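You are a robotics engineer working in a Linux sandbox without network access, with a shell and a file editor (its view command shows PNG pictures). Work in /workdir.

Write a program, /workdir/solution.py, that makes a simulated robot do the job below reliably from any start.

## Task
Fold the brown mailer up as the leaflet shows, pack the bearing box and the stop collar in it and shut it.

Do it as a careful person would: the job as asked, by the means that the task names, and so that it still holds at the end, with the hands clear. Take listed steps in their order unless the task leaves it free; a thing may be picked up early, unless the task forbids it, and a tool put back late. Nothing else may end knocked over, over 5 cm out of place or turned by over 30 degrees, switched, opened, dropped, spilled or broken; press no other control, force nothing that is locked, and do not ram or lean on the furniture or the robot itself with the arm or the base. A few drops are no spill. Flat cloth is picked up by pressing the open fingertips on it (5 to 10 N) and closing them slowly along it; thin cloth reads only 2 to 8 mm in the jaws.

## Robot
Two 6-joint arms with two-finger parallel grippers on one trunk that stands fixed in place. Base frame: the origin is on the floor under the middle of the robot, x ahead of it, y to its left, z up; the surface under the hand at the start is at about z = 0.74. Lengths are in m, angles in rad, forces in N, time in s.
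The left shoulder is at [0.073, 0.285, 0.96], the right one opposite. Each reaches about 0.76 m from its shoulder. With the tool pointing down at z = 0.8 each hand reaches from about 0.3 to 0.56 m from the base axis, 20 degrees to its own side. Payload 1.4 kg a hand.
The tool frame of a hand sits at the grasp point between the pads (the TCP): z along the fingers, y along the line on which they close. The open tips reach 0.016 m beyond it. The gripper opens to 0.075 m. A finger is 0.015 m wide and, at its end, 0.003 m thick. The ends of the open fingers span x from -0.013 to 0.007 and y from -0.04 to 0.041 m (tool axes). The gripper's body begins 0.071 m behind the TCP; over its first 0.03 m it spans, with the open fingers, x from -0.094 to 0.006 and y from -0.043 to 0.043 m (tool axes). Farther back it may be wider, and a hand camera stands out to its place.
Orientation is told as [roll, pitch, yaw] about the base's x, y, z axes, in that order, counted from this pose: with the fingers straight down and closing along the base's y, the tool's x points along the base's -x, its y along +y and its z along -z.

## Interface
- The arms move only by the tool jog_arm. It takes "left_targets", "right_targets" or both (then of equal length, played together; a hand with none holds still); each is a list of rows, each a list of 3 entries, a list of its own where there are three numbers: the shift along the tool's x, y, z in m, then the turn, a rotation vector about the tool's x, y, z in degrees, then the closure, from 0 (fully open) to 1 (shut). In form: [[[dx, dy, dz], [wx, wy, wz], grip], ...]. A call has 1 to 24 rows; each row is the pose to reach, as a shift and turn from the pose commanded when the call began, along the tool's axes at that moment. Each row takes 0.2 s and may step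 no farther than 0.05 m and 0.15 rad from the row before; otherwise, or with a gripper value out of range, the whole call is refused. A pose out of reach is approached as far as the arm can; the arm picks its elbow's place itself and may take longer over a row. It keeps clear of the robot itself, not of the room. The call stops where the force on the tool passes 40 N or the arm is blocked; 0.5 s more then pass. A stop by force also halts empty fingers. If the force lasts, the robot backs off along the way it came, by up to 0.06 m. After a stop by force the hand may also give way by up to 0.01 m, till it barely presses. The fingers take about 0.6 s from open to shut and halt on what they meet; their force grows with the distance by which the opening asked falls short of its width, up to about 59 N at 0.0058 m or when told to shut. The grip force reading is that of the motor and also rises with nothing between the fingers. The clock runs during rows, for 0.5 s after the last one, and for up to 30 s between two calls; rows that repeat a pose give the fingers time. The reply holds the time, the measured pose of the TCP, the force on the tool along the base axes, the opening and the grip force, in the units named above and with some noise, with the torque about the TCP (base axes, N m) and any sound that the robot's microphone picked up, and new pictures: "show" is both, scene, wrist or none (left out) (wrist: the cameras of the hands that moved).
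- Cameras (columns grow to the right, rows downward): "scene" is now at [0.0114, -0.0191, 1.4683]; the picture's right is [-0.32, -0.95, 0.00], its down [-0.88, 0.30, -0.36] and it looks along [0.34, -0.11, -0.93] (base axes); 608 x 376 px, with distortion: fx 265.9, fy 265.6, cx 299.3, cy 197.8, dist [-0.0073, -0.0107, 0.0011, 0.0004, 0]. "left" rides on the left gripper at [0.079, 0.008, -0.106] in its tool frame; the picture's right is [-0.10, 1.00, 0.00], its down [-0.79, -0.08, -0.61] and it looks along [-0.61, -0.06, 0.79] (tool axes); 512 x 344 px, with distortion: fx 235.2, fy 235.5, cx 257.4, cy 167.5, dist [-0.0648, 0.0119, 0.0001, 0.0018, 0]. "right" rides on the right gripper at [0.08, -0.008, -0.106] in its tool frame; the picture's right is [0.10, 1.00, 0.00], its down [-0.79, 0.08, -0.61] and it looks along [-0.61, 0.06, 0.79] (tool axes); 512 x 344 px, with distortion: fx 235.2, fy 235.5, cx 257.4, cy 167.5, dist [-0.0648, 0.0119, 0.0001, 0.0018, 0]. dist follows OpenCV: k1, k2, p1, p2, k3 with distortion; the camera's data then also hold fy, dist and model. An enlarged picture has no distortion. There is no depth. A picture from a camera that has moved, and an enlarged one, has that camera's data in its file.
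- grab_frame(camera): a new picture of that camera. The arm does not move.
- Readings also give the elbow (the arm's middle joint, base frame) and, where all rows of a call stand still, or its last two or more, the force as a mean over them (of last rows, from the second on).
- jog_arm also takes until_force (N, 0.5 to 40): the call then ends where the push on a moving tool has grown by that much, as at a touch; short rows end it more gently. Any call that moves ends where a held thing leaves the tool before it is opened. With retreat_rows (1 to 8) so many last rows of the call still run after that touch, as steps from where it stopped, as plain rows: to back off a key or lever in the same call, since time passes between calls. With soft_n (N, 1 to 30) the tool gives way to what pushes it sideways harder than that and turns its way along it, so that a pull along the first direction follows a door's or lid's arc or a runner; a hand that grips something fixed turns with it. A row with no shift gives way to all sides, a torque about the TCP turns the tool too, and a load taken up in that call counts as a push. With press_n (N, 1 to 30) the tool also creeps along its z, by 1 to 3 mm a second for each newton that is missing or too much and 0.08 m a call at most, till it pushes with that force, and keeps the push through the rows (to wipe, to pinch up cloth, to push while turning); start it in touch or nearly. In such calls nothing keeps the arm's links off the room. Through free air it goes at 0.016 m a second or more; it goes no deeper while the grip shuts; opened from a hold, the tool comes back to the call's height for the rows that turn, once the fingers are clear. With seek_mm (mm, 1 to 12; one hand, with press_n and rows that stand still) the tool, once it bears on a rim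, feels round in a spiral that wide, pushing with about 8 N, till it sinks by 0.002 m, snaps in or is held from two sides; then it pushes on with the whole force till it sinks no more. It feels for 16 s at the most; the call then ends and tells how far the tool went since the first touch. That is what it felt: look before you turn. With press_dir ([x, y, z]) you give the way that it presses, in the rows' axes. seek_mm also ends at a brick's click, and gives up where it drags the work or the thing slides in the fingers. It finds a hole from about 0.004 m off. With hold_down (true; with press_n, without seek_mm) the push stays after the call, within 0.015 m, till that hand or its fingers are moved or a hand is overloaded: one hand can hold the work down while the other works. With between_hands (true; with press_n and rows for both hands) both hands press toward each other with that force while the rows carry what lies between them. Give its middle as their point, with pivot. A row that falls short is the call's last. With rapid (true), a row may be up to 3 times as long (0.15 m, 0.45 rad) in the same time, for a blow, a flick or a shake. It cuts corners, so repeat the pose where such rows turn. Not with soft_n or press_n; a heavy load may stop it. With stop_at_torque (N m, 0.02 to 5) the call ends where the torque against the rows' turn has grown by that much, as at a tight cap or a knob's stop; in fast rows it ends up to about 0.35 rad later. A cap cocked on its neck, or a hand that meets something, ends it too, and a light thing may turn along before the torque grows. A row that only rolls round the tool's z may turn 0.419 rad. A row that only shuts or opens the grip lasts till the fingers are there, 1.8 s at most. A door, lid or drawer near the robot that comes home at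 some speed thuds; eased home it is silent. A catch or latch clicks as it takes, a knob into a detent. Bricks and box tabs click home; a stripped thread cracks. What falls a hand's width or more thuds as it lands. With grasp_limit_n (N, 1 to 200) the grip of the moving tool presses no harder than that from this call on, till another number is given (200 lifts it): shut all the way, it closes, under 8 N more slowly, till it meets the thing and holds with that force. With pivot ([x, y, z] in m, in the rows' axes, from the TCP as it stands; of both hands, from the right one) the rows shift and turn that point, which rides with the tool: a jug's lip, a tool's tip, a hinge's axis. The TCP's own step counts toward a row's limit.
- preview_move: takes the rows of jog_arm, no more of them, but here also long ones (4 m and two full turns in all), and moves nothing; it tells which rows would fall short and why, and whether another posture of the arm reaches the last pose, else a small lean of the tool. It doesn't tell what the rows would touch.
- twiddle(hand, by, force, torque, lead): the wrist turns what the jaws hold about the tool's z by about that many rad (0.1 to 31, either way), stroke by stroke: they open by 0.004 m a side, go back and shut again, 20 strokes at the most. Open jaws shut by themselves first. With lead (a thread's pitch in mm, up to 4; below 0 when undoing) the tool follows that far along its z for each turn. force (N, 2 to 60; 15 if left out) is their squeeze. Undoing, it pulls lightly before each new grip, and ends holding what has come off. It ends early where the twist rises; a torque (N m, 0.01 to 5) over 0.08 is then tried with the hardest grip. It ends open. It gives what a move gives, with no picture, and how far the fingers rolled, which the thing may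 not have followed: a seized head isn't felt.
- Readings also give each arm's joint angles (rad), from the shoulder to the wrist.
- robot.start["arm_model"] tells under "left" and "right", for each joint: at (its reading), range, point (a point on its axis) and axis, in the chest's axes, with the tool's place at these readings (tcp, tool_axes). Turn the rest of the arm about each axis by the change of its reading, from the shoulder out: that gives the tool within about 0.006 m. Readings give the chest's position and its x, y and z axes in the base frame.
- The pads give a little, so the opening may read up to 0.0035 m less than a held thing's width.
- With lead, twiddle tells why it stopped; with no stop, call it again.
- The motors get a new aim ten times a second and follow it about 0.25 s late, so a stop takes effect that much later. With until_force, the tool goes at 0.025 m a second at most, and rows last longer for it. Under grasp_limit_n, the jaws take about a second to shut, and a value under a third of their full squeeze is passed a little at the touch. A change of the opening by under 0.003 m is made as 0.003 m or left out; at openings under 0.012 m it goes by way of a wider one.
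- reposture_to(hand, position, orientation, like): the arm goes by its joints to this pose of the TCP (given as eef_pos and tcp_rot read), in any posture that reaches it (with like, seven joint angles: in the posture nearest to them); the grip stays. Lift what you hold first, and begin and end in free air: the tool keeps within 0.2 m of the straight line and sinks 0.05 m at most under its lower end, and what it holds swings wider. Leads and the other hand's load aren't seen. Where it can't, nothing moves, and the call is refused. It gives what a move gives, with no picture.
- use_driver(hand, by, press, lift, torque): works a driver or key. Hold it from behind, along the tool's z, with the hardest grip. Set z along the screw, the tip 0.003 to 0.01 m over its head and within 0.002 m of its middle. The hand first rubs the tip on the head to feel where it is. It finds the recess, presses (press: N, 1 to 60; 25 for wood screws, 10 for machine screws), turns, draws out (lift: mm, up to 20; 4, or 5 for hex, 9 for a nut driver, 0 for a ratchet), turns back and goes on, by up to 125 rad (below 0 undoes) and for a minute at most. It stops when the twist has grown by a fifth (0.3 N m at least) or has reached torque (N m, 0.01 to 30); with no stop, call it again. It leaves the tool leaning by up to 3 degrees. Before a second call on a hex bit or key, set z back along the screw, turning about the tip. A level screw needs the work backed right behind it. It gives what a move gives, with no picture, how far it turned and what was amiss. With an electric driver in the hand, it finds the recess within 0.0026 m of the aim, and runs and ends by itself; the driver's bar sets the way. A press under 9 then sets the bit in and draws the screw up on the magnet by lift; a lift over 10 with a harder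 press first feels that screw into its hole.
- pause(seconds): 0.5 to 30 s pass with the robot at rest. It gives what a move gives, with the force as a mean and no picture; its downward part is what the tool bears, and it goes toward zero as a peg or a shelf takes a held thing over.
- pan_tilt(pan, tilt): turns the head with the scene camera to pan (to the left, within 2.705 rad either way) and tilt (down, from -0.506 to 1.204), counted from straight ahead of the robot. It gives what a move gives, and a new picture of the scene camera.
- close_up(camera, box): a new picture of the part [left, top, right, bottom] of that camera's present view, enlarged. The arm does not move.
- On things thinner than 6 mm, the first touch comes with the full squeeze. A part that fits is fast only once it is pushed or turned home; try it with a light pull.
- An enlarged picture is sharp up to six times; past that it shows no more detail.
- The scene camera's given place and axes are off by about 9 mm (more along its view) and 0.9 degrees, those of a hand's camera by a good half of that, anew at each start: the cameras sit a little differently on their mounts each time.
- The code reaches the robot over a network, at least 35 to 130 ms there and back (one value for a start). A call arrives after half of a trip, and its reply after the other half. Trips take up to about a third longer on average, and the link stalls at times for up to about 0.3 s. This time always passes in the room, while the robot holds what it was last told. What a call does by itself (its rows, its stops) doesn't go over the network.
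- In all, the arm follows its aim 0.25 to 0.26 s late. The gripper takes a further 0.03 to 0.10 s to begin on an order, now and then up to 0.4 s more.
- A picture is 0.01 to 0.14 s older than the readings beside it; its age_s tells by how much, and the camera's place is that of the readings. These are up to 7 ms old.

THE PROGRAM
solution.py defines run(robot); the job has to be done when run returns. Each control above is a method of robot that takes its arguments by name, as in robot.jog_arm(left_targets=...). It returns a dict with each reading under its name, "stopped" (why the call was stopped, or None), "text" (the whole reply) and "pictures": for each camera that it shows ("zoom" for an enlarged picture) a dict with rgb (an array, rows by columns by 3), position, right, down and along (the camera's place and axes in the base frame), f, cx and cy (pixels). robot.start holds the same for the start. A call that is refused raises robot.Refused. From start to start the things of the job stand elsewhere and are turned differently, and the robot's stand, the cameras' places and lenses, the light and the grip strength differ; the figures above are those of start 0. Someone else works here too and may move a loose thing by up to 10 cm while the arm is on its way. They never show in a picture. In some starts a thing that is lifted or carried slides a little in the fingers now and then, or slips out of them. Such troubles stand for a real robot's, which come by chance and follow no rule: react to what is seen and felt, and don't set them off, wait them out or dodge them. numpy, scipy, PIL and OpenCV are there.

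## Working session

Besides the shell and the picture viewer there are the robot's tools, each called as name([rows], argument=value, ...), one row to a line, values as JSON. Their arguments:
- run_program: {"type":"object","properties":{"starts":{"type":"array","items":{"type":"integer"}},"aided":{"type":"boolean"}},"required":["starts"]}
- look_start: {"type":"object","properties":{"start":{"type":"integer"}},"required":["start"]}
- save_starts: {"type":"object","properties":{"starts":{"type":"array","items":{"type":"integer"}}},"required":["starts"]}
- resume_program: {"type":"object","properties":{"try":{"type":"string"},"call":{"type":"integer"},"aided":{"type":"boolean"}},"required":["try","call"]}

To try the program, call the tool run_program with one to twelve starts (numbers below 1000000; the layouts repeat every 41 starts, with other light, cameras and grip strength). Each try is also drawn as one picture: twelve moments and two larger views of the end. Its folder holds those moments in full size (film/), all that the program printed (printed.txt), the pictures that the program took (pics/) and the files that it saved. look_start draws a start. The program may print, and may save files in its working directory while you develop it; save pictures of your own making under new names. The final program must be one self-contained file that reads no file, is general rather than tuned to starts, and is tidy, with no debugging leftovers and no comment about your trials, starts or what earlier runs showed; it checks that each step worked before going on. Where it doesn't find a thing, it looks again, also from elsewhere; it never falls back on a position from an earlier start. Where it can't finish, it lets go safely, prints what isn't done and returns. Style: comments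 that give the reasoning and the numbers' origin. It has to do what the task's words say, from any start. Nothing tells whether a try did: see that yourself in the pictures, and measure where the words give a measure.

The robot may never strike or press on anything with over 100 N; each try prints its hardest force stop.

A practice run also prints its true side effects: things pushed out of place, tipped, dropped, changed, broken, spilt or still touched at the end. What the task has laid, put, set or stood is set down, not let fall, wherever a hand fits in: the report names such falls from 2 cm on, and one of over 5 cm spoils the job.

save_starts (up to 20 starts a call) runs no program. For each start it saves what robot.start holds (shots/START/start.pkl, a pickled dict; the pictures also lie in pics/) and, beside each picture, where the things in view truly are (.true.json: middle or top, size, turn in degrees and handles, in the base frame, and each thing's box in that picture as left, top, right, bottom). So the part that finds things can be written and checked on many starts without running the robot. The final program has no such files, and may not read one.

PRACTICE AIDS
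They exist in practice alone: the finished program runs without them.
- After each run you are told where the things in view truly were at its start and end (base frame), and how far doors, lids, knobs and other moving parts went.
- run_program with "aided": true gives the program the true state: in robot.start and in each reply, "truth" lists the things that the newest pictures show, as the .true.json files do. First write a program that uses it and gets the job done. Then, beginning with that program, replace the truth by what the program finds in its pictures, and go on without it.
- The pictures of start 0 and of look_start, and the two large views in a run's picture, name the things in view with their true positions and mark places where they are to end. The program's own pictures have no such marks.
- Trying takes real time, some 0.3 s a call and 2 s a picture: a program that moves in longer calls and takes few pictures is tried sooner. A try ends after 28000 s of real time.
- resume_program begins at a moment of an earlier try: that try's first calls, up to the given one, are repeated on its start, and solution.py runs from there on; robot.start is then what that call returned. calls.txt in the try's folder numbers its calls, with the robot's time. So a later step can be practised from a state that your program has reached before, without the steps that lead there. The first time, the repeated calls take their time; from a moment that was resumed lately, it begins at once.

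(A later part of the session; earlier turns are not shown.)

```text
truly, at the end (base frame, m): brown mailer middle [0.399, 0.004, 0.741], turned -89.0 degrees; bearing box middle [0.395, 0.024, 0.752], turned 91.0 degrees; brown mailer left wall top middle [0.397, 0.095, 0.805], turned to 88.3 degrees (shut 90.0, open 0.0); brown mailer right wall top middle [0.401, -0.086, 0.805], turned to 87.2 degrees (shut 90.0, open 0.0); brown mailer left front ear middle [0.365, 0.094, 0.772], turned to 89.5 degrees (shut 90.0, open 0.0); brown mailer right front ear middle [0.369, -0.086, 0.772], turned to 89.5 degrees (shut 90.0, open 0.0); brown mailer left outer wall middle [0.397, 0.098, 0.773], turned to 89.6 degrees (shut 90.0, open 0.0); brown mailer right outer wall middle [0.401, -0.089, 0.773], turned to 89.6 degrees (shut 90.0, open 0.0); brown mailer left inner wall middle [0.397, 0.091, 0.774], turned to 91.1 degrees (shut 90.0, open 0.0); brown mailer left lid wing middle [0.398, 0.086, 0.779], turned to 90.6 degrees (shut 90.0, open 0.0); brown mailer right inner wall middle [0.401, -0.082, 0.774], turned to 92.1 degrees (shut 90.0, open 0.0); brown mailer right lid wing middle [0.402, -0.078, 0.779], turned to 89.8 degrees (shut 90.0, open 0.0); brown mailer lid middle [0.399, 0.004, 0.802], turned to 91.2 degrees (shut 90.0, open 0.0); brown mailer front wall middle [0.342, 0.003, 0.773], turned to 89.2 degrees (shut 90.0, open 0.0); brown mailer tuck flap middle [0.345, 0.003, 0.772], turned to 88.4 degrees (shut 90.0, open 0.0); brown mailer back wall middle [0.455, 0.005, 0.773], turned to 91.2 degrees (shut 90.0, open 0.0)
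truly, parts that move: brown mailer front wall turns from 90 (shut) to 0 (open) degrees: 0 at the start, -0.4 to 162.1 on the way, 89.2 at the end; brown mailer right front ear turns from 90 (shut) to 0 (open) degrees: -0 at the start, -74 to 165.2 on the way, 89.5 at the end; brown mailer right outer wall turns from 90 (shut) to 0 (open) degrees: -0 at the start, -2.6 to 90.4 on the way, 89.6 at the end; brown mailer left front ear turns from 90 (shut) to 0 (open) degrees: -0 at the start, -74 to 168 on the way, 89.5 at the end; brown mailer right wall top turns from 90 (shut) to 0 (open) degrees: 0 at the start, -0.3 to 97.9 on the way, 87.2 at the end; brown mailer right inner wall turns from 90 (shut) to 0 (open) degrees: 0 at the start, -0.3 to 109.9 on the way, 92.1 at the end; brown mailer left outer wall turns from 90 (shut) to 0 (open) degrees: -0 at the start, -2.2 to 90.4 on the way, 89.6 at the end; brown mailer left inner wall turns from 90 (shut) to 0 (open) degrees: 0 at the start, 0 to 108.5 on the way, 91.1 at the end

start 7: the program ran to its end; ended at 912 s after 515 calls; force stops 0; side effects: none; picture: runs/083_start7/film.png
truly, at the start (base frame, m): brown mailer middle [0.308, -0.181, 0.741], turned -106.0 degrees; bearing box middle [0.233, 0.237, 0.749], turned 11.0 degrees; brown mailer inside top [0.312, -0.182, 0.743], turned -106.0 degrees; stop collar middle [0.466, -0.489, 0.748], turned 48.0 degrees; brown mailer right inner wall middle [0.253, -0.367, 0.741], turned to 0.0 degrees (shut 90.0, open 0.0); brown mailer right wall top middle [0.263, -0.335, 0.741], turned to 0.0 degrees (shut 90.0, open 0.0); brown mailer right back ear middle [0.359, -0.316, 0.741], turned to 0.0 degrees (shut 90.0, open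 0.0); brown mailer right outer wall middle [0.273, -0.301, 0.741], turned to -0.0 degrees (shut 90.0, open 0.0); brown mailer right lid wing middle [0.446, -0.331, 0.741], turned to 0.0 degrees (shut 90.0, open 0.0); brown mailer right front ear middle [0.193, -0.267, 0.741], turned to -0.0 degrees (shut 90.0, open 0.0); brown mailer back wall middle [0.393, -0.206, 0.741], turned to -0.0 degrees (shut 90.0, open 0.0); brown mailer lid middle [0.476, -0.23, 0.741], turned to -0.0 degrees (shut 90.0, open 0.0); brown mailer tuck flap middle [0.555, -0.254, 0.741], turned to -0.0 degrees (shut 90.0, open 0.0); brown mailer front wall middle [0.224, -0.156, 0.741], turned to 0.0 degrees (shut 90.0, open 0.0); brown mailer left inner wall middle [0.363, 0.005, 0.741], turned to 0.0 degrees (shut 90.0, open 0.0); brown mailer left lid wing middle [0.506, -0.13, 0.741], turned to 0.0 degrees (shut 90.0, open 0.0)
truly, at the end (base frame, m): brown mailer middle [0.327, 0.003, 0.741], turned -94.0 degrees; bearing box middle [0.283, 0.255, 0.749], turned -17.0 degrees; brown mailer inside top [0.331, 0.003, 0.743], turned -94.0 degrees; stop collar middle [0.466, -0.489, 0.748], turned 48.0 degrees; brown mailer right lid wing middle [0.397, -0.106, 0.857], turned to 18.0 degrees (shut 90.0, open 0.0); brown mailer left lid wing middle [0.417, 0.103, 0.853], turned to 0.0 degrees (shut 90.0, open 0.0); brown mailer left wall top middle [0.333, 0.093, 0.804], turned to 92.8 degrees (shut 90.0, open 0.0); brown mailer right wall top middle [0.321, -0.087, 0.806], turned to 69.5 degrees (shut 90.0, open 0.0); brown mailer left outer wall middle [0.333, 0.097, 0.773], turned to 89.6 degrees (shut 90.0, open 0.0); brown mailer right outer wall middle [0.321, -0.09, 0.773], turned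 to 89.8 degrees (shut 90.0, open 0.0); brown mailer left inner wall middle [0.333, 0.09, 0.773], turned to 86.5 degrees (shut 90.0, open 0.0); brown mailer left back ear middle [0.364, 0.091, 0.772], turned to 89.5 degrees (shut 90.0, open 0.0); brown mailer right inner wall middle [0.321, -0.083, 0.776], turned to 108.6 degrees (shut 90.0, open 0.0); brown mailer right front ear middle [0.29, -0.085, 0.771], turned to 89.5 degrees (shut 90.0, open 0.0); brown mailer tuck flap middle [0.45, -0.005, 0.925], turned to -1.3 degrees (shut 90.0, open 0.0); brown mailer lid middle [0.41, -0.002, 0.853], turned to -28.6 degrees (shut 90.0, open 0.0)
truly, parts that move: brown mailer right inner wall turns from 90 (shut) to 0 (open) degrees: 0 at the start, 0 to 110.5 on the way, 108.6 at the end; brown mailer right wall top turns from 90 (shut) to 0 (open) degrees: 0 at the start, -0.7 to 94.3 on the way, 69.5 at the end; brown mailer right back ear turns from 90 (shut) to 0 (open) degrees: 0 at the start, -78.4 to 162.1 on the way, 89.5 at the end; brown mailer right outer wall turns from 90 (shut) to 0 (open) degrees: -0 at the start, -2 to 90.4 on the way, 89.8 at the end; brown mailer right lid wing turns from 90 (shut) to 0 (open) degrees: 0 at the start, 0 to 47.7 on the way, 18 at the end; brown mailer right front ear turns from 90 (shut) to 0 (open) degrees: -0 at the start, -76.4 to 163 on the way, 89.5 at the end; brown mailer back wall turns from 90 (shut) to 0 (open) degrees: -0 at the start, -0 to 162.3 on the way, 89.9 at the end; brown mailer lid turns from 90 (shut) to 0 (open) degrees: -0 at the start, -64.6 to 7 on the way, -28.6 at the end

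start 8: the program ran to its end; ended at 339 s after 166 calls; force stops 0; side effects: none; picture: runs/083_start8/film.png
truly, at the start (base frame, m): brown mailer middle [0.38, -0.196, 0.741], turned -69.0 degrees; bearing box middle [0.391, 0.217, 0.749], turned 128.0 degrees; brown mailer inside top [0.384, -0.194, 0.743], turned -69.0 degrees; stop collar middle [0.55, -0.389, 0.748], turned 141.0 degrees; brown mailer right front ear middle [0.34, -0.334, 0.741], turned to -0.0 degrees (shut 90.0, open 0.0); brown mailer right inner wall middle [0.449, -0.377, 0.741], turned to 0.0 degrees (shut 90.0, open 0.0); brown mailer right wall top middle [0.437, -0.345, 0.741], turned to 0.0 degrees (shut 90.0, open 0.0); brown mailer right outer wall middle [0.424, -0.313, 0.741], turned to -0.0 degrees (shut 90.0, open 0.0); brown mailer front wall middle [0.298, -0.227, 0.741], turned to 0.0 degrees (shut 90.0, open 0.0)
truly, at the end (base frame, m): brown mailer middle [0.434, 0.026, 0.741], turned -86.0 degrees; bearing box middle [0.325, 0.379, 0.749], turned 90.0 degrees; brown mailer inside top [0.438, 0.026, 0.743], turned -86.0 degrees; stop collar middle [0.533, -0.439, 0.748], turned 141.0 degrees; brown mailer left inner wall middle [0.422, 0.22, 0.742], turned to -0.0 degrees (shut 90.0, open 0.0); brown mailer right inner wall middle [0.446, -0.168, 0.742], turned to 0.2 degrees (shut 90.0, open 0.0); brown mailer left wall top middle [0.424, 0.186, 0.742], turned to 0.0 degrees (shut 90.0, open 0.0); brown mailer right wall top middle [0.444, -0.133, 0.742], turned to 0.3 degrees (shut 90.0, open 0.0); brown mailer right front ear middle [0.355, -0.094, 0.742], turned to 0.0 degrees (shut 90.0, open 0.0); brown mailer left front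 ear middle [0.34, 0.135, 0.742], turned to 0.0 degrees (shut 90.0, open 0.0); brown mailer left outer wall middle [0.426, 0.151, 0.742], turned to 0.0 degrees (shut 90.0, open 0.0); brown mailer right outer wall middle [0.442, -0.099, 0.742], turned to 0.1 degrees (shut 90.0, open 0.0); brown mailer left back ear middle [0.506, 0.146, 0.761], turned to 0.6 degrees (shut 90.0, open 0.0); brown mailer left lid wing middle [0.568, 0.139, 0.824], turned to 20.7 degrees (shut 90.0, open 0.0); brown mailer right back ear middle [0.52, -0.084, 0.761], turned to 0.1 degrees (shut 90.0, open 0.0); brown mailer right lid wing middle [0.587, -0.07, 0.818], turned to 0.1 degrees (shut 90.0, open 0.0)
truly, parts that move: brown mailer right front ear turns from 90 (shut) to 0 (open) degrees: -0 at the start, -0.1 to 0.1 on the way, 0 at the end; brown mailer right inner wall turns from 90 (shut) to 0 (open) degrees: 0 at the start, 0 to 0.2 on the way, 0.2 at the end; brown mailer right wall top turns from 90 (shut) to 0 (open) degrees: 0 at the start, 0 to 0.3 on the way, 0.3 at the end; brown mailer right outer wall turns from 90 (shut) to 0 (open) degrees: -0 at the start, -0 to 0.5 on the way, 0.1 at the end; brown mailer front wall turns from 90 (shut) to 0 (open) degrees: 0 at the start, -0.1 to 0.1 on the way, 0 at the end; brown mailer left outer wall turns from 90 (shut) to 0 (open) degrees: -0 at the start, -0 to 0.4 on the way, 0 at the end; brown mailer left wall top turns from 90 (shut) to 0 (open) degrees: 0 at the start, -0.1 to 0.1 on the way, 0 at the end; brown mailer left back ear turns from 90 (shut) to 0 (open) degrees: 0 at the start, -0.2 to 0.6 on the way, 0.6 at the end

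start 9: the program ran to its end; ended at 340 s after 168 calls; force stops 0; side effects: none; picture: runs/083_start9/film.png
truly, at the start (base frame, m): brown mailer middle [0.342, 0.016, 0.741], turned -96.0 degrees; bearing box middle [0.442, 0.244, 0.749], turned -58.0 degrees; brown mailer inside top [0.346, 0.015, 0.743], turned -96.0 degrees; stop collar middle [0.455, -0.201, 0.748], turned -100.0 degrees; brown mailer right inner wall middle [0.323, -0.177, 0.741], turned to 0.0 degrees (shut 90.0, open 0.0); brown mailer right wall top middle [0.326, -0.143, 0.741], turned to 0.0 degrees (shut 90.0, open 0.0); brown mailer right outer wall middle [0.329, -0.109, 0.741], turned to -0.0 degrees (shut 90.0, open 0.0); brown mailer right back ear middle [0.417, -0.107, 0.741], turned to 0.0 degrees (shut 90.0, open 0.0); brown mailer right front ear middle [0.244, -0.09, 0.741], turned to -0.0 degrees (shut 90.0, open 0.0); brown mailer right lid wing middle [0.505, -0.106, 0.741], turned to 0.0 degrees (shut 90.0, open 0.0); brown mailer back wall middle [0.429, 0.007, 0.741], turned to -0.0 degrees (shut 90.0, open 0.0); brown mailer front wall middle [0.254, 0.024, 0.741], turned to 0.0 degrees (shut 90.0, open 0.0); brown mailer lid middle [0.515, -0.001, 0.741], turned to -0.0 degrees (shut 90.0, open 0.0); brown mailer tuck flap middle [0.598, -0.009, 0.741], turned to -0.0 degrees (shut 90.0, open 0.0); brown mailer left inner wall middle [0.36, 0.209, 0.741], turned to 0.0 degrees (shut 90.0, open 0.0); brown mailer left back ear middle [0.439, 0.122, 0.741], turned to 0.0 degrees (shut 90.0, open 0.0)
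truly, at the end (base frame, m): brown mailer middle [0.452, -0.019, 0.741], turned -104.0 degrees; bearing box middle [0.345, 0.338, 0.749], turned -90.0 degrees; brown mailer inside top [0.456, -0.02, 0.743], turned -104.0 degrees; stop collar middle [0.321, -0.359, 0.748], turned -101.0 degrees; brown mailer right inner wall middle [0.404, -0.207, 0.742], turned to 0.0 degrees (shut 90.0, open 0.0); brown mailer left front ear middle [0.399, 0.113, 0.752], turned to -0.6 degrees (shut 90.0, open 0.0); brown mailer right wall top middle [0.412, -0.174, 0.742], turned to 0.0 degrees (shut 90.0, open 0.0); brown mailer left inner wall middle [0.501, 0.169, 0.742], turned to -0.0 degrees (shut 90.0, open 0.0); brown mailer left wall top middle [0.492, 0.136, 0.742], turned to -0.0 degrees (shut 90.0, open 0.0); brown mailer right outer wall middle [0.421, -0.14, 0.742], turned to 0.0 degrees (shut 90.0, open 0.0); brown mailer right front ear middle [0.342, -0.109, 0.752], turned to -0.6 degrees (shut 90.0, open 0.0); brown mailer left outer wall middle [0.483, 0.102, 0.742], turned to 0.0 degrees (shut 90.0, open 0.0); brown mailer right lid wing middle [0.561, -0.154, 0.827], turned to 21.0 degrees (shut 90.0, open 0.0); brown mailer right back ear middle [0.5, -0.15, 0.762], turned to 0.1 degrees (shut 90.0, open 0.0); brown mailer front wall middle [0.369, 0.002, 0.753], turned to 21.1 degrees (shut 90.0, open 0.0); brown mailer left back ear middle [0.557, 0.073, 0.762], turned to 0.0 degrees (shut 90.0, open 0.0)
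truly, parts that move: brown mailer right inner wall turns from 90 (shut) to 0 (open) degrees: 0 at the start, 0 to 0 on the way, 0 at the end; brown mailer right wall top turns from 90 (shut) to 0 (open) degrees: 0 at the start, 0 to 0 on the way, 0 at the end; brown mailer right outer wall turns from 90 (shut) to 0 (open) degrees: -0 at the start, -0 to 0.1 on the way, 0 at the end; brown mailer right back ear turns from 90 (shut) to 0 (open) degrees: 0 at the start, 0 to 0.1 on the way, 0.1 at the end; brown mailer right front ear turns from 90 (shut) to 0 (open) degrees: -0 at the start, -0.9 to -0 on the way, -0.6 at the end; brown mailer right lid wing turns from 90 (shut) to 0 (open) degrees: 0 at the start, 0 to 47.5 on the way, 21 at the end; brown mailer back wall turns from 90 (shut) to 0 (open) degrees: -0 at the start, -0 to 105.1 on the way, 42.4 at the end; brown mailer front wall turns from 90 (shut) to 0 (open) degrees: 0 at the start, 0 to 51.4 on the way, 21.1 at the end

start 14: the program ran to its end; ended at 1093 s after 604 calls; force stops 0; side effects: none; picture: runs/083_start14/film.png
truly, at the start (base frame, m): brown mailer middle [0.541, -0.015, 0.741], turned 137.0 degrees; bearing box middle [0.402, 0.22, 0.749], turned -139.0 degrees; brown mailer inside top [0.539, -0.018, 0.743], turned 137.0 degrees; stop collar middle [0.383, -0.338, 0.748], turned 79.0 degrees; brown mailer tuck flap middle [0.366, -0.203, 0.741], turned to -0.0 degrees (shut 90.0, open 0.0); brown mailer right inner wall middle [0.399, 0.117, 0.741], turned to 0.0 degrees (shut 90.0, open 0.0); brown mailer right wall top middle [0.424, 0.094, 0.741], turned to 0.0 degrees (shut 90.0, open 0.0); brown mailer left lid wing middle [0.499, -0.215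, 0.741], turned to 0.0 degrees (shut 90.0, open 0.0)
truly, at the end (base frame, m): brown mailer middle [0.39, -0.014, 0.741], turned -88.0 degrees; bearing box middle [0.383, 0.007, 0.752], turned -178.0 degrees; brown mailer left wall top middle [0.387, 0.076, 0.805], turned to 87.9 degrees (shut 90.0, open 0.0); brown mailer right wall top middle [0.393, -0.104, 0.805], turned to 88.5 degrees (shut 90.0, open 0.0); brown mailer right front ear middle [0.361, -0.105, 0.772], turned to 89.5 degrees (shut 90.0, open 0.0); brown mailer left outer wall middle [0.387, 0.08, 0.773], turned to 89.6 degrees (shut 90.0, open 0.0); brown mailer left front ear middle [0.355, 0.075, 0.772], turned to 89.5 degrees (shut 90.0, open 0.0); brown mailer right outer wall middle [0.393, -0.107, 0.773], turned to 89.6 degrees (shut 90.0, open 0.0); brown mailer left inner wall middle [0.387, 0.073, 0.774], turned to 91.5 degrees (shut 90.0, open 0.0); brown mailer left lid wing middle [0.388, 0.068, 0.779], turned to 90.3 degrees (shut 90.0, open 0.0); brown mailer right inner wall middle [0.392, -0.1, 0.774], turned to 90.9 degrees (shut 90.0, open 0.0); brown mailer right lid wing middle [0.393, -0.095, 0.779], turned to 92.5 degrees (shut 90.0, open 0.0); brown mailer lid middle [0.39, -0.014, 0.802], turned to 91.2 degrees (shut 90.0, open 0.0); brown mailer front wall middle [0.333, -0.016, 0.773], turned to 89.2 degrees (shut 90.0, open 0.0); brown mailer tuck flap middle [0.336, -0.015, 0.772], turned to 88.4 degrees (shut 90.0, open 0.0); brown mailer back wall middle [0.446, -0.012, 0.773], turned to 91.2 degrees (shut 90.0, open 0.0)
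truly, parts that move: brown mailer tuck flap turns from 90 (shut) to 0 (open) degrees: -0 at the start, -8.9 to 114.3 on the way, 88.4 at the end; brown mailer right inner wall turns from 90 (shut) to 0 (open) degrees: 0 at the start, 0 to 110.8 on the way, 90.9 at the end; brown mailer right wall top turns from 90 (shut) to 0 (open) degrees: 0 at the start, -1.5 to 98 on the way, 88.5 at the end; brown mailer left lid wing turns from 90 (shut) to 0 (open) degrees: 0 at the start, 0 to 169.4 on the way, 90.3 at the end; brown mailer right lid wing turns from 90 (shut) to 0 (open) degrees: 0 at the start, 0 to 171.4 on the way, 92.5 at the end; brown mailer right back ear turns from 90 (shut) to 0 (open) degrees: 0 at the start, -77.8 to 170.5 on the way, 89.5 at the end; brown mailer lid turns from 90 (shut) to 0 (open) degrees: -0 at the start, -65 to 91.2 on the way, 91.2 at the end; brown mailer back wall turns from 90 (shut) to 0 (open) degrees: -0 at the start, -0 to 162.2 on the way, 91.2 at the end
```

```bash
cd /workdir; cat sm; W=150 Y='NOT DONE|MISSED|Failed|FINISHED|Error|packed\?' ./sm 083 14
```

```text
#!/bin/bash
# sm RUN [tail]: one line per start with the steps done, then the tail of the log
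for d in $(ls -d /workdir/runs/$1_start* | sort -V); do echo "== $(basename $d) done=$(grep -c '^DONE' $d/log.txt) missed=$(grep -c '^MISSED' $d/log.txt) notdone=$(grep -c '^NOT DONE' $d/log.txt) $(tail -1 $d/calls.txt | cut -c1-14)"; tr -s ' ' < $d/log.txt | sed 's/\[ /[/g; s/ \]/]/g; s/\. / /g; s/\.\]/]/g' | grep -E "${Y:-^(NOT DONE|MISSED|STOP|FINISHED|REACH|[a-z_]*\.?Failed|[A-Za-z]*Error)}" | tail -${2:-3} | cut -c1-${W:-200}; done; date +%d.%H:%M
== 083_start0 done=9 missed=1 notdone=4 392 736.6 s pa
MISSED lift_back the finger did not catch the edge of the card
NOT DONE ('lift_back', 'right') {'back': -1} | M[319, -33, 742] -92.0
NOT DONE ('side_wall', 'left') {'left outer': 51, 'lid': -20} | LBE=87 LFE=87 LIW=65 LOW=52 LWT=47 RBE=83 RFE=86 RLW=17 M[472, -28, 741] -91.0
NOT DONE ('side_wall', 'left') {'left outer': 52, 'lid': -22} | LBE=86 LFE=89 LIW=67 LOW=52 LWT=48 RBE=83 RFE=84 RLW=17 M[473, -25, 741] -90.0
NOT DONE ('side_wall', 'left') {'left outer': 52, 'lid': -19} | LBE=88 LFE=89 LIW=67 LOW=52 LWT=48 RBE=83 RFE=83 RLW=17 M[476, -21, 741] -88.0
 j.prepare(); j.work(); log('FINISHED')
 raise Failed(f'the step {name} did not succeed')
a_geom.Failed: the step side_wall did not succeed
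== 083_start1 done=16 missed=0 notdone=0 500 924.2 s pa
packed? bearing box -22 10 [0.4, 0.052, 0.752]
packed? stop collar 49 1 [0.395, -0.018, 0.751]
FINISHED
== 083_start3 done=10 missed=2 notdone=4 388 717.6 s pa
MISSED ear_in a pose was out of reach
NOT DONE ('ear_in', 'right', 'front') {'right front ear': -36, 'front': 93, 'back': 83} | LBE=85 LFE=-35 RBE=84 RFE=-35 RLW=19 M[430, 47, 742] -94.0
MISSED side_wall stopped in row 14 (left hand): the held thing left the tool; the commanded pose is now the measured one
NOT DONE ('press_home', 'left') {'left outer': 98} | LBE=90 LFE=90 LIW=92 LOW=90 LWT=87 RBE=84 RFE=81 RLW=19 M[457, 30, 741] -95.0
NOT DONE ('press_home', 'left') {'left outer': 98} | LBE=90 LFE=90 LIW=92 LOW=90 LWT=88 RBE=84 RFE=81 RLW=19 M[457, 30, 742] -95.0
NOT DONE ('press_home', 'left') {'left outer': 98} | LBE=90 LFE=90 LIW=92 LOW=90 LWT=88 RBE=84 RFE=81 RLW=19 M[457, 30, 741] -95.0
 j.prepare(); j.work(); log('FINISHED')
 raise Failed(f'the step {name} did not succeed')
a_geom.Failed: the step press_home did not succeed
== 083_start4 done=16 missed=0 notdone=0 507 1003.8 s p
packed? bearing box -22 -10 [0.371, 0.053, 0.752]
packed? stop collar 46 -2 [0.38, -0.014, 0.751]
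FINISHED
== 083_start5 done=16 missed=2 notdone=0 564 1054.2 s p
MISSED stow a pose was out of reach
MISSED stow stopped in row 6 (left hand): the held thing left the tool; the commanded pose is now the measured one
packed? bearing box -21 -6 [0.378, 0.054, 0.752]
packed? stop collar 47 0 [0.384, -0.014, 0.751]
FINISHED
== 083_start6 done=16 missed=1 notdone=2 558 1020.2 s p
MISSED lift_front the finger did not catch the edge of the card
NOT DONE ('lift_front', 'right') {'front': 1, 'back': 47} | RLW=21 M[468, -86, 742] -90.0
NOT DONE ('stand_walls', 'left') {'front': 83, 'back': 92} | LBE=85 LFE=85 RBE=84 RFE=87 RLW=19 M[478, -30, 741] -85.0
packed? bearing box -22 -6 [0.385, 0.05, 0.752]
packed? stop collar 49 1 [0.389, -0.016, 0.751]
FINISHED
== 083_start7 done=13 missed=7 notdone=1 515 912.3 s pa
NOT DONE ('stand_walls', 'left') {'front': 81, 'back': 91} | LBE=85 LFE=85 LOW=1 RBE=83 RFE=86 RLW=18 M[460, -50, 741] -93.0
MISSED stow a pose was out of reach
MISSED stow a pose was out of reach
MISSED stow a pose was out of reach
MISSED stow a pose was out of reach
MISSED stow a pose was out of reach
MISSED stow a pose was out of reach
MISSED stow a pose was out of reach
 j.prepare(); j.work(); log('FINISHED')
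 raise Failed(f'the {item.name} could not be packed')
a_geom.Failed: the bearing box could not be packed
== 083_start8 done=1 missed=4 notdone=4 166 339.1 s pa
MISSED lift_back the finger did not catch the edge of the card
NOT DONE ('lift_back', 'left') {'back': 0} | M[347, -36, 742] -74.0
MISSED lift_front the finger did not catch the edge of the card
NOT DONE ('lift_front', 'left') {'front': 0, 'back': 40} | LLW=21 M[431, 31, 741] -88.0
MISSED lift_front the finger did not catch the edge of the card
NOT DONE ('lift_front', 'left') {'front': 0, 'back': 39} | LLW=21 M[438, 24, 741] -89.0
MISSED lift_front the finger did not catch the edge of the card
NOT DONE ('lift_front', 'left') {'front': 0, 'back': 39} | LLW=21 M[434, 26, 741] -86.0
 j.prepare(); j.work(); log('FINISHED')
 raise Failed(f'the step {name} did not succeed')
a_geom.Failed: the step lift_front did not succeed
== 083_start9 done=1 missed=3 notdone=3 168 339.8 s pa
MISSED lift_front the finger did not catch the edge of the card
NOT DONE ('lift_front', 'right') {'front': 11, 'back': 40} | FW=11 RLW=21 M[451, -39, 741] -106.0
MISSED lift_front a pose was out of reach
NOT DONE ('lift_front', 'right') {'front': 16, 'back': 40} | FW=17 RLW=21 M[448, -33, 741] -105.0
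MISSED lift_front a pose was out of reach
NOT DONE ('lift_front', 'right') {'front': 20, 'back': 40} | FW=21 RLW=21 M[452, -19, 741] -104.0
 j.prepare(); j.work(); log('FINISHED')
 raise Failed(f'the step {name} did not succeed')
a_geom.Failed: the step lift_front did not succeed
== 083_start14 done=16 missed=1 notdone=2 604 1092.9 s p
MISSED lift_front the finger did not catch the edge of the card
NOT DONE ('lift_front', 'right') {'front': 11, 'back': 41} | FW=11 RLW=21 M[457, -74, 741] -99.0
NOT DONE ('stand_walls', 'left') {'front': 85, 'back': 93} | LBE=85 LFE=83 RBE=88 RFE=83 RLW=18 M[467, -49, 741] -89.0
packed? bearing box -21 -6 [0.383, 0.062, 0.752]
packed? stop collar 44 -2 [0.392, -0.001, 0.751]
FINISHED
29.01:00
```

```bash
cd /workdir; cat src/h_fold.py
```

```text
from g_job import *  #DEV


class Folder(Job):
    def on(self, name, x, y, z=0, **angles):
        """A point of a panel's flat outline in the mailer frame, and the way that folds the panel."""
        T = panel_poses({**self.angles, **{n.replace('_', ' '): a for n, a in angles.items()}})[name]
        return apply(T, (x, y, z)), T[:3, 2]

    def bend(self, hand, path, start, end, force, most, stride=14):
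        rig, angles = self.rig, np.arange(start - 20, end + 20.0)
        track, reached = np.array([path(a).point for a in angles]), start
        for _ in range(30):
            way = path(min(reached + stride, end + 4))
            rig.go({hand: way.but(force=force * way.force)}, step=14, settle=1)
            tip = rig.point(hand)
            reached = angles[np.linalg.norm(track - tip, axis=1).argmin()]
            self.st(f'bend {reached:.0f} f{force:.1f}', hand)
            force = max(force + 0.14 * (way.point - tip) @ way.force, 0)
            if reached >= end - 3 or force > most:
                break
        return reached

    def ease(self, hand, path, start, end):
        self.rig.go({hand: [path(a).but(force=0) for a in np.linspace(start, end, 7)[1:]]}, step=14)

    def crease(self, hand, s):
        rig, force, first = self.rig, 7, None
        for _ in range(10):
            _, y, z = self.tip(hand)
            fold = angle(z, s * y - WALL_Y)
            push = turn(2, self.place[2]) @ unit(vec(0, -s * sin(fold), cos(fold)) - 0.5 * UP)
            rig.go({hand: rig.here(hand, force * push)}, step=6, settle=2)
            _, y, z = self.tip(hand)
            fold = angle(z, s * y - WALL_Y)
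            first = first or fold
            self.st(f'crease {force:.0f} {fold:.1f} {fold + (141 - first) / 2:.1f}', hand)
            if fold + (141 - first) / 2 > 156:
                break
            force = min(max(force + 2, 9 - rig.load(hand) @ push) if fold < first + 9 else force + 2, 36)
        return push

    def behind_lid(self, hand, lid=4):
        def path(fold):
            x, y, *lean, drag = between(
                fold + lid - 4, (0, 15, 35, 60, 80, 100, 112, 124, 135, 137),
                (68, 68, 68, 68, 68, 68, 64, 54, 42, 42), (186, 186, 186, 186, 186, 186, 186, 150, 106, 106),
                (60, 70, 72, 68, 58, 46, 40, 30, 24, 24), (-10, -10, -10, 0, 8, 14, 10, 12, 16, 16),
                (0, 0, 0, 0, 0, 0, 10, 35, 62, 62), (0, 0, 0, 0.4, 0.4, 0.4, 0.6, 0.6, 0.6, 0))
            point, push = self.on('lid', x, y, -4, back=fold, lid=lid)
            return self.way(hand, point, lean, 0, 0, unit(push - drag * vec(0, cos(fold), sin(fold))))
        return path

    def lift_back(self, hand):
        rig, other, path = self.rig, OTHER[hand], self.behind_lid(hand)
        self.peel(hand, (134.5, 186), 0, 32, 25)
        rig.go({hand: self.way(hand, (160, 186, 70), (50, -10, 0))})
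        self.hold(other, (20, -14), (30, -16, 90), 0, 24)
        rig.go({hand: [self.way(hand, (x, 186, z), (lean, -10, 0), 0, 0, (-push, 0, 0.7 * push)) for x, z, lean, push in
                       ((150, 20, 55, 0), (145, 2, 55, 0), (118, 2, 55, 0), (92, 3, 57, 1.5), (66, 8, 60, 2))]}, step=15)
        self.st('under', hand)
        reached = self.bend(hand, path, 8, 100, 2, 6)
        self.ease(hand, path, reached, 34)
        self.let_go(other, (130, -20, 110))
        self.let_go(hand, (110, 0, 10))
        self.angles.update({'back': 44, hand + ' wing': 20})

    def astride_front(self, hand, x):
        def path(fold):
            lean = np.interp(fold, (20, 60, 110, 160), (28, 32, 25, 15))
            edge, push = self.on('front', x, -119, -CARD / 2, front=fold)
            along = vec(0, sin(lean), -cos(lean)) if fold < 90 - lean else vec(0, cos(fold), -sin(fold))
            width = np.interp(fold, (90, 120), (50, 30))
            return self.way(hand, edge + 11 * along, (np.interp(fold, (10, 50), (5, 18)), -lean, 90), width, 1, push)
        return path

    def lift_front(self, hand):
        rig, other, path = self.rig, OTHER[hand], self.astride_front(hand, 55)
        self.peel(hand, (55, -119), -90, 33, -18)
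        rig.go({hand: self.way(hand, (55, -135, 70), (5, -28, 90), 50, 1)})
        self.hold(other, (55, -2), (28, 0, 90), 55, 28)
        rig.go({hand: [self.way(hand, p, (5, -28, 90), 50, 1) for p in ((55, -130, 3), (55, -116, 3))]}, step=25)
        self.st('under', hand)
        reached = self.bend(hand, path, 8, 76, 3, 9)
        self.ease(hand, path, reached, 20)
        self.let_go(other, (110, 0, 90))
        self.let_go(hand, (0, -20, 70))
        self.angles['front'] = 35

    def fold_back(self, hand):
        rig, other, path = self.rig, OTHER[hand], self.behind_lid(hand)
        self.hold(other, (168, 0), (40, 0, 90), OPENING, 30)
        rig.go({hand: [self.way(hand, (180, 40, 110), (40, -10, 40)), self.way(hand, (160, 165, 70), (66, -25, 0)),
                       path(36).but(force=0)]})
        self.bend(hand, path, 44, 134, 0.5, 6, 12)
        self.crease(hand, 1)
        rig.go({hand: rig.here(hand, -20 * UP)}, step=12, settle=1)
        self.st('pinned', hand)

        def under_tuck(fold, x=58):
            point, closing = self.on('tuck', x, 255, 16, back=161, lid=-fold)
            return self.way(other, point, between(fold, (15, 58), (70, 64), (-13, -38), (0, -35)), 0, 0, -closing)
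        self.let_go(other, (20, 0, 45))
        self.st('let go', hand)
        rig.go({other: [under_tuck(-3, 170).but(force=0), under_tuck(-3).but(force=0)]})
        self.st('under')
        reached = self.bend(other, under_tuck, -3, 60, 1.5, 7)
        self.st('opened')
        self.ease(other, under_tuck, reached, 15)
        self.let_go(other, (110, -10, 10))
        self.hold(other, (168, 0), (40, 0, 90), OPENING, 30, height=90)
        rig.go({hand: rig.here(hand, -4 * UP)}, step=8)
        self.angles['lid'] = -25
        self.ease(hand, self.behind_lid(hand, -26), 152, 82)
        self.let_go(hand, (100, -5, 10))
        self.let_go(other, (30, -10, 60))
        self.angles.update({'back': 92, 'left back ear': -38, 'right back ear': -38})

    def fold_front(self, hand):
        rig, other, path = self.rig, OTHER[hand], self.astride_front(hand, -35)
        self.hold(other, (168, 0), (40, 0, 90), OPENING, 30, height=90)
        rig.go({hand: [path(20).but(force=0).raised(70), path(20).but(force=0)]}, step=25)
        self.bend(hand, path, 30, 138, 1, 8)
        push = self.crease(hand, -1)
        rig.go({hand: rig.here(hand, 5 * push)}, step=8)
        self.ease(hand, path, 136, 78)
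        self.let_go(hand)
        self.let_go(other)
        self.angles.update({'front': 92, 'left front ear': -38, 'right front ear': -38})

    def ear(self, hand, wall):
        s, knots = (-1 if wall == 'front' else 1), (0, 30, 60, 90, 120, 145, 165)
        leans = (((53, 48, 42, 40, 38, 35, 35), (-22, -26, -24, -12, -3, 4, 6), (-25, -35, -50, -65, -72, -75, -75)) if s < 0 else
                 ((58, 58, 57, 50, 40, 30, 22), (-12, -12, -13, -20, -30, -37, -39), (-12, -10, -15, -30, -45, -58, -68)))

        def path(fold, x=130, z=-4):
            y, lift = between(fold, knots, (70, 72, 80, 86, 80, 74, 70), (0.4, 0.7, 0.5, 0, 0, 0, 0))
            point, push = self.on(f'right {wall} ear', x, y * s, z, **{f'right_{wall}_ear': fold})
            return self.way(hand, point, between(fold, knots, *leans), 0, 0, unit(push + (s < 0) * lift * UP))
        self.rig.go({hand: [self.way(hand, point, between(0, knots, *leans)) 
                            for point in ((205, 40 * s, 45), (180, 112 * s, 22), (110, 112 * s, 17))]})
        self.rig.go({hand: [path(-62, 122).but(force=0), path(-15).but(force=path(-15).force)]}, step=15)
        self.st('behind', hand)
        reached = self.bend(hand, path, -15, 155 if s < 0 else 164, 1.5, 4, stride=24)
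        left = min(reached - 20, 75)
        self.ease(hand, path, reached, left)
        self.rig.go({hand: [path(left, 135, -16).but(force=0), path(left, 135, -30).but(force=0).raised(70)]}, step=25)
        self.angles[f'{hand} {wall} ear'] = 85 if reached > 145 else 10
        self.st('free', hand)

    def stand_wall(self, hand, wall):
        """Takes a wall by one of its ears and tips it in until the ear stands on the base.

        Folding the ears leaves the walls leaning out by up to 8 degrees, and a crease's friction
        keeps them so. The ears' top edges are then too high for the side walls to roll over."""
        rig, s = self.rig, (-1 if wall == 'front' else 1)
        start, bent = min(self.angles[wall], 90), np.clip(self.angles[f'{hand} {wall} ear'], 70, 95)

        def astride(fold, down=0):
            point, _ = self.on(f'right {wall} ear', 120, 99 * s, **{wall: fold, f'right_{wall}_ear': bent})
            lean = (28 if s > 0 else 6) + s * (fold - 90)
            return self.way(hand, point, attitude_of(turn(0, lean) @ attitude(0, 0, s * (90 - bent))), 34, 0, -down * UP)
        above = astride(start).but(astride(start).point - 55 * astride(start).pose[:3, 2])
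        rig.go({hand: above})
        rig.go({hand: astride(start)}, step=15, settle=1)
        rig.gripping.add(hand)
        rig.go({hand: astride(start)}, settle=4, grasp_limit_n=15)
        self.st('ear held', hand)
        rig.go({hand: [astride((start + 96) / 2, 2), astride(96, 4)]}, step=5, settle=2)
        self.st('stood', hand)
        rig.gripping.discard(hand)
        rig.go({hand: rig.here(hand)}, settle=3, grasp_limit_n=200)
        rig.go({hand: above}, step=25)
        self.angles[wall] = 90

    def stand_walls(self, hand):
        for wall in ('back', 'front'):
            self.stand_wall(hand, wall)

    def astride(self, hand, point, tilt, lean, width, force=(0, 0, 0)):
        """The jaws across a side wall, tilted outward and leant toward the front; point is the inner tip."""
        return self.way(hand, point, attitude_of(turn(1, tilt) @ turn(0, lean) @ attitude(0, 0, 0)), width, 1, force)

    def raising(self, hand):
        def path(fold):
            curl, tilt, depth, lean, width = between(fold, (0, 20, 45, 95), (10, 24, 24, 24), (52, 52, 50, 42), (8, 10, 13, 22),
                                                     (8, 12, 18, 20), (0, 0, 0, 56))
            edge, push = self.on('right inner', 223, -8, -CARD / 2 - 2, right_outer=fold, right_top=curl / 3, right_inner=2 * curl / 3)
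            slope = max(fold + curl, 90 - tilt)
            return self.astride(hand, edge - depth * vec(cos(slope), 0, sin(slope)), tilt, lean, width, push)
        return path

    def rolling(self, hand):
        def path(curl):
            outer, inner, tilt, y, lean, back = between(
                curl, (25, 60, 90, 120, 150, 180), (96, 98, 92, 90, 90, 90), (16, 38, 52, 66, 78, 90), (42, 36, 25, 14, 5, 0),
                (-8, -14, -20, -20, -20, -20), (20, 23, 26, 26, 26, 26), (108, 100, 96, 96, 95.5, 95))
            point, push = self.on('right inner', 201, y, -CARD / 2 - 1, right_outer=outer, right_top=curl - inner, right_inner=inner)
            return self.astride(hand, point, tilt, lean, min((back - point[0]) / cos(tilt), OPENING), push)
        return path

    def catch_side(self, hand):
        """Takes a side wall that has sprung open again between the jaws and stands it up."""
        rig, start = self.rig, self.angles[f'{hand} outer']

        def path(fold, out=0):
            point, push = self.on('right outer', SIDE_X + 42, -20, -3 - out, right_outer=fold)
            tilt = 112 - fold
            return self.astride(hand, point - 62 * vec(cos(tilt), 0, -sin(tilt)), tilt, 22, 62, push)
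        outside = path(start, 8).but(force=0)
        rig.go({hand: outside.but(outside.point - 70 * outside.pose[:3, 2])})
        self.hold(OTHER[hand], (35, 6), (26, -6, 88), 0, 22, height=100)
        rig.go({hand: outside}, step=20)
        self.bend(hand, path, start, 92, 1, 5)

    def raise_side(self, hand):
        rig, other = self.rig, OTHER[hand]
        self.peel(hand, (226, -28), 0, 32, 24, 66)
        outside = self.astride(hand, (238, -8, 2), 52, 8, 0)
        rig.go({hand: outside.raised(60)})
        self.hold(other, (35, 6), (26, -6, 88), 0, 22, height=100)
        rig.go({hand: [outside.raised(15), outside, self.astride(hand, (211, -8, 2), 52, 8, 0)]}, step=20)
        self.st('under', hand)
        self.bend(hand, self.raising(hand), 0, 95, 1.2, 5)

    def roll_side(self, hand, start):
        rig = self.rig
        self.bend(hand, self.rolling(hand), start, 128, 1.5, 9)
        rig.go({hand: [self.astride(hand, (66, -18, 30), 5, 24, 31, (1.5, 0, -2)),
                       self.astride(hand, (68, -16, 9), 0, 22, 30, (1.5, 0, -2))]}, step=8, settle=1)
        self.st('low', hand)
        rig.gripping.add(hand)
        rig.clicks = 0
        for squeeze in (30, 45):
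            rig.go({hand: self.astride(hand, (84.5, -16, 10), 0, 22, 10)}, step=6, settle=5, grasp_limit_n=squeeze)
            self.st(f'shut {squeeze}', hand)
            if rig.width(hand) < 11.5:
                break

    def seat(self, hand):
        rig = self.rig

        def across(z):
            return self.way(hand, (90, -16, z), attitude_of(turn(0, 22) @ attitude(0, 0, 0)), 14)
        rig.gripping.discard(hand)
        rig.go({hand: across(10)}, settle=3)
        rig.go({hand: across(22)}, settle=1, step=10)
        rig.gripping.add(hand)
        rig.go({hand: across(22)}, settle=5, grasp_limit_n=6)
        press = unit(0.6 * rig.way[hand].pose[:3, 2] - UP)
        rig.go({hand: rig.here(hand, 20 * press, 0)}, step=6, settle=2)
        self.st(f'push clicks {rig.clicks}', hand)
        here = rig.here(hand)
        rig.go({hand: here}, step=6)
        rig.gripping.discard(hand)
        rig.go({hand: here.but(width=30)}, settle=2, grasp_limit_n=200)
        self.let_go(hand, (0, -30, 90))
        self.let_go(OTHER[hand], (20, -10, 100))
        self.angles.update({f'{hand} {name}': 90 for name in ('outer', 'top', 'inner', 'back ear', 'front ear')}, back=88, front=88)

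    def press_home(self, hand):
        rig = self.rig
        self.touch(hand, self.way(hand, (89, -10, 67), (0, -8, 90)), 35)
        rig.go({hand: rig.here(hand, -25 * UP)}, step=8, settle=2)
        self.st(f'top clicks {rig.clicks}', hand)
        self.let_go(hand)

    def ear_in(self, hand, wall):
        self.hold(OTHER[hand], (176, -10), (36, 0, 90), 72, 31, height=60)
        self.ear(hand, wall)
        self.let_go(OTHER[hand], (50, 0, 80))

    def side_wall(self, hand):
        sprung = self.angles.get(f'{hand} outer', 0) > 30
        if sprung:
            if self.angles.get(f'{OTHER[hand]} outer', 0) < 30:
                self.stand_walls(OTHER[hand])
            self.catch_side(hand)
        else:
            self.raise_side(hand)
        self.roll_side(hand, 85 if sprung else 25)
        self.seat(hand)
```

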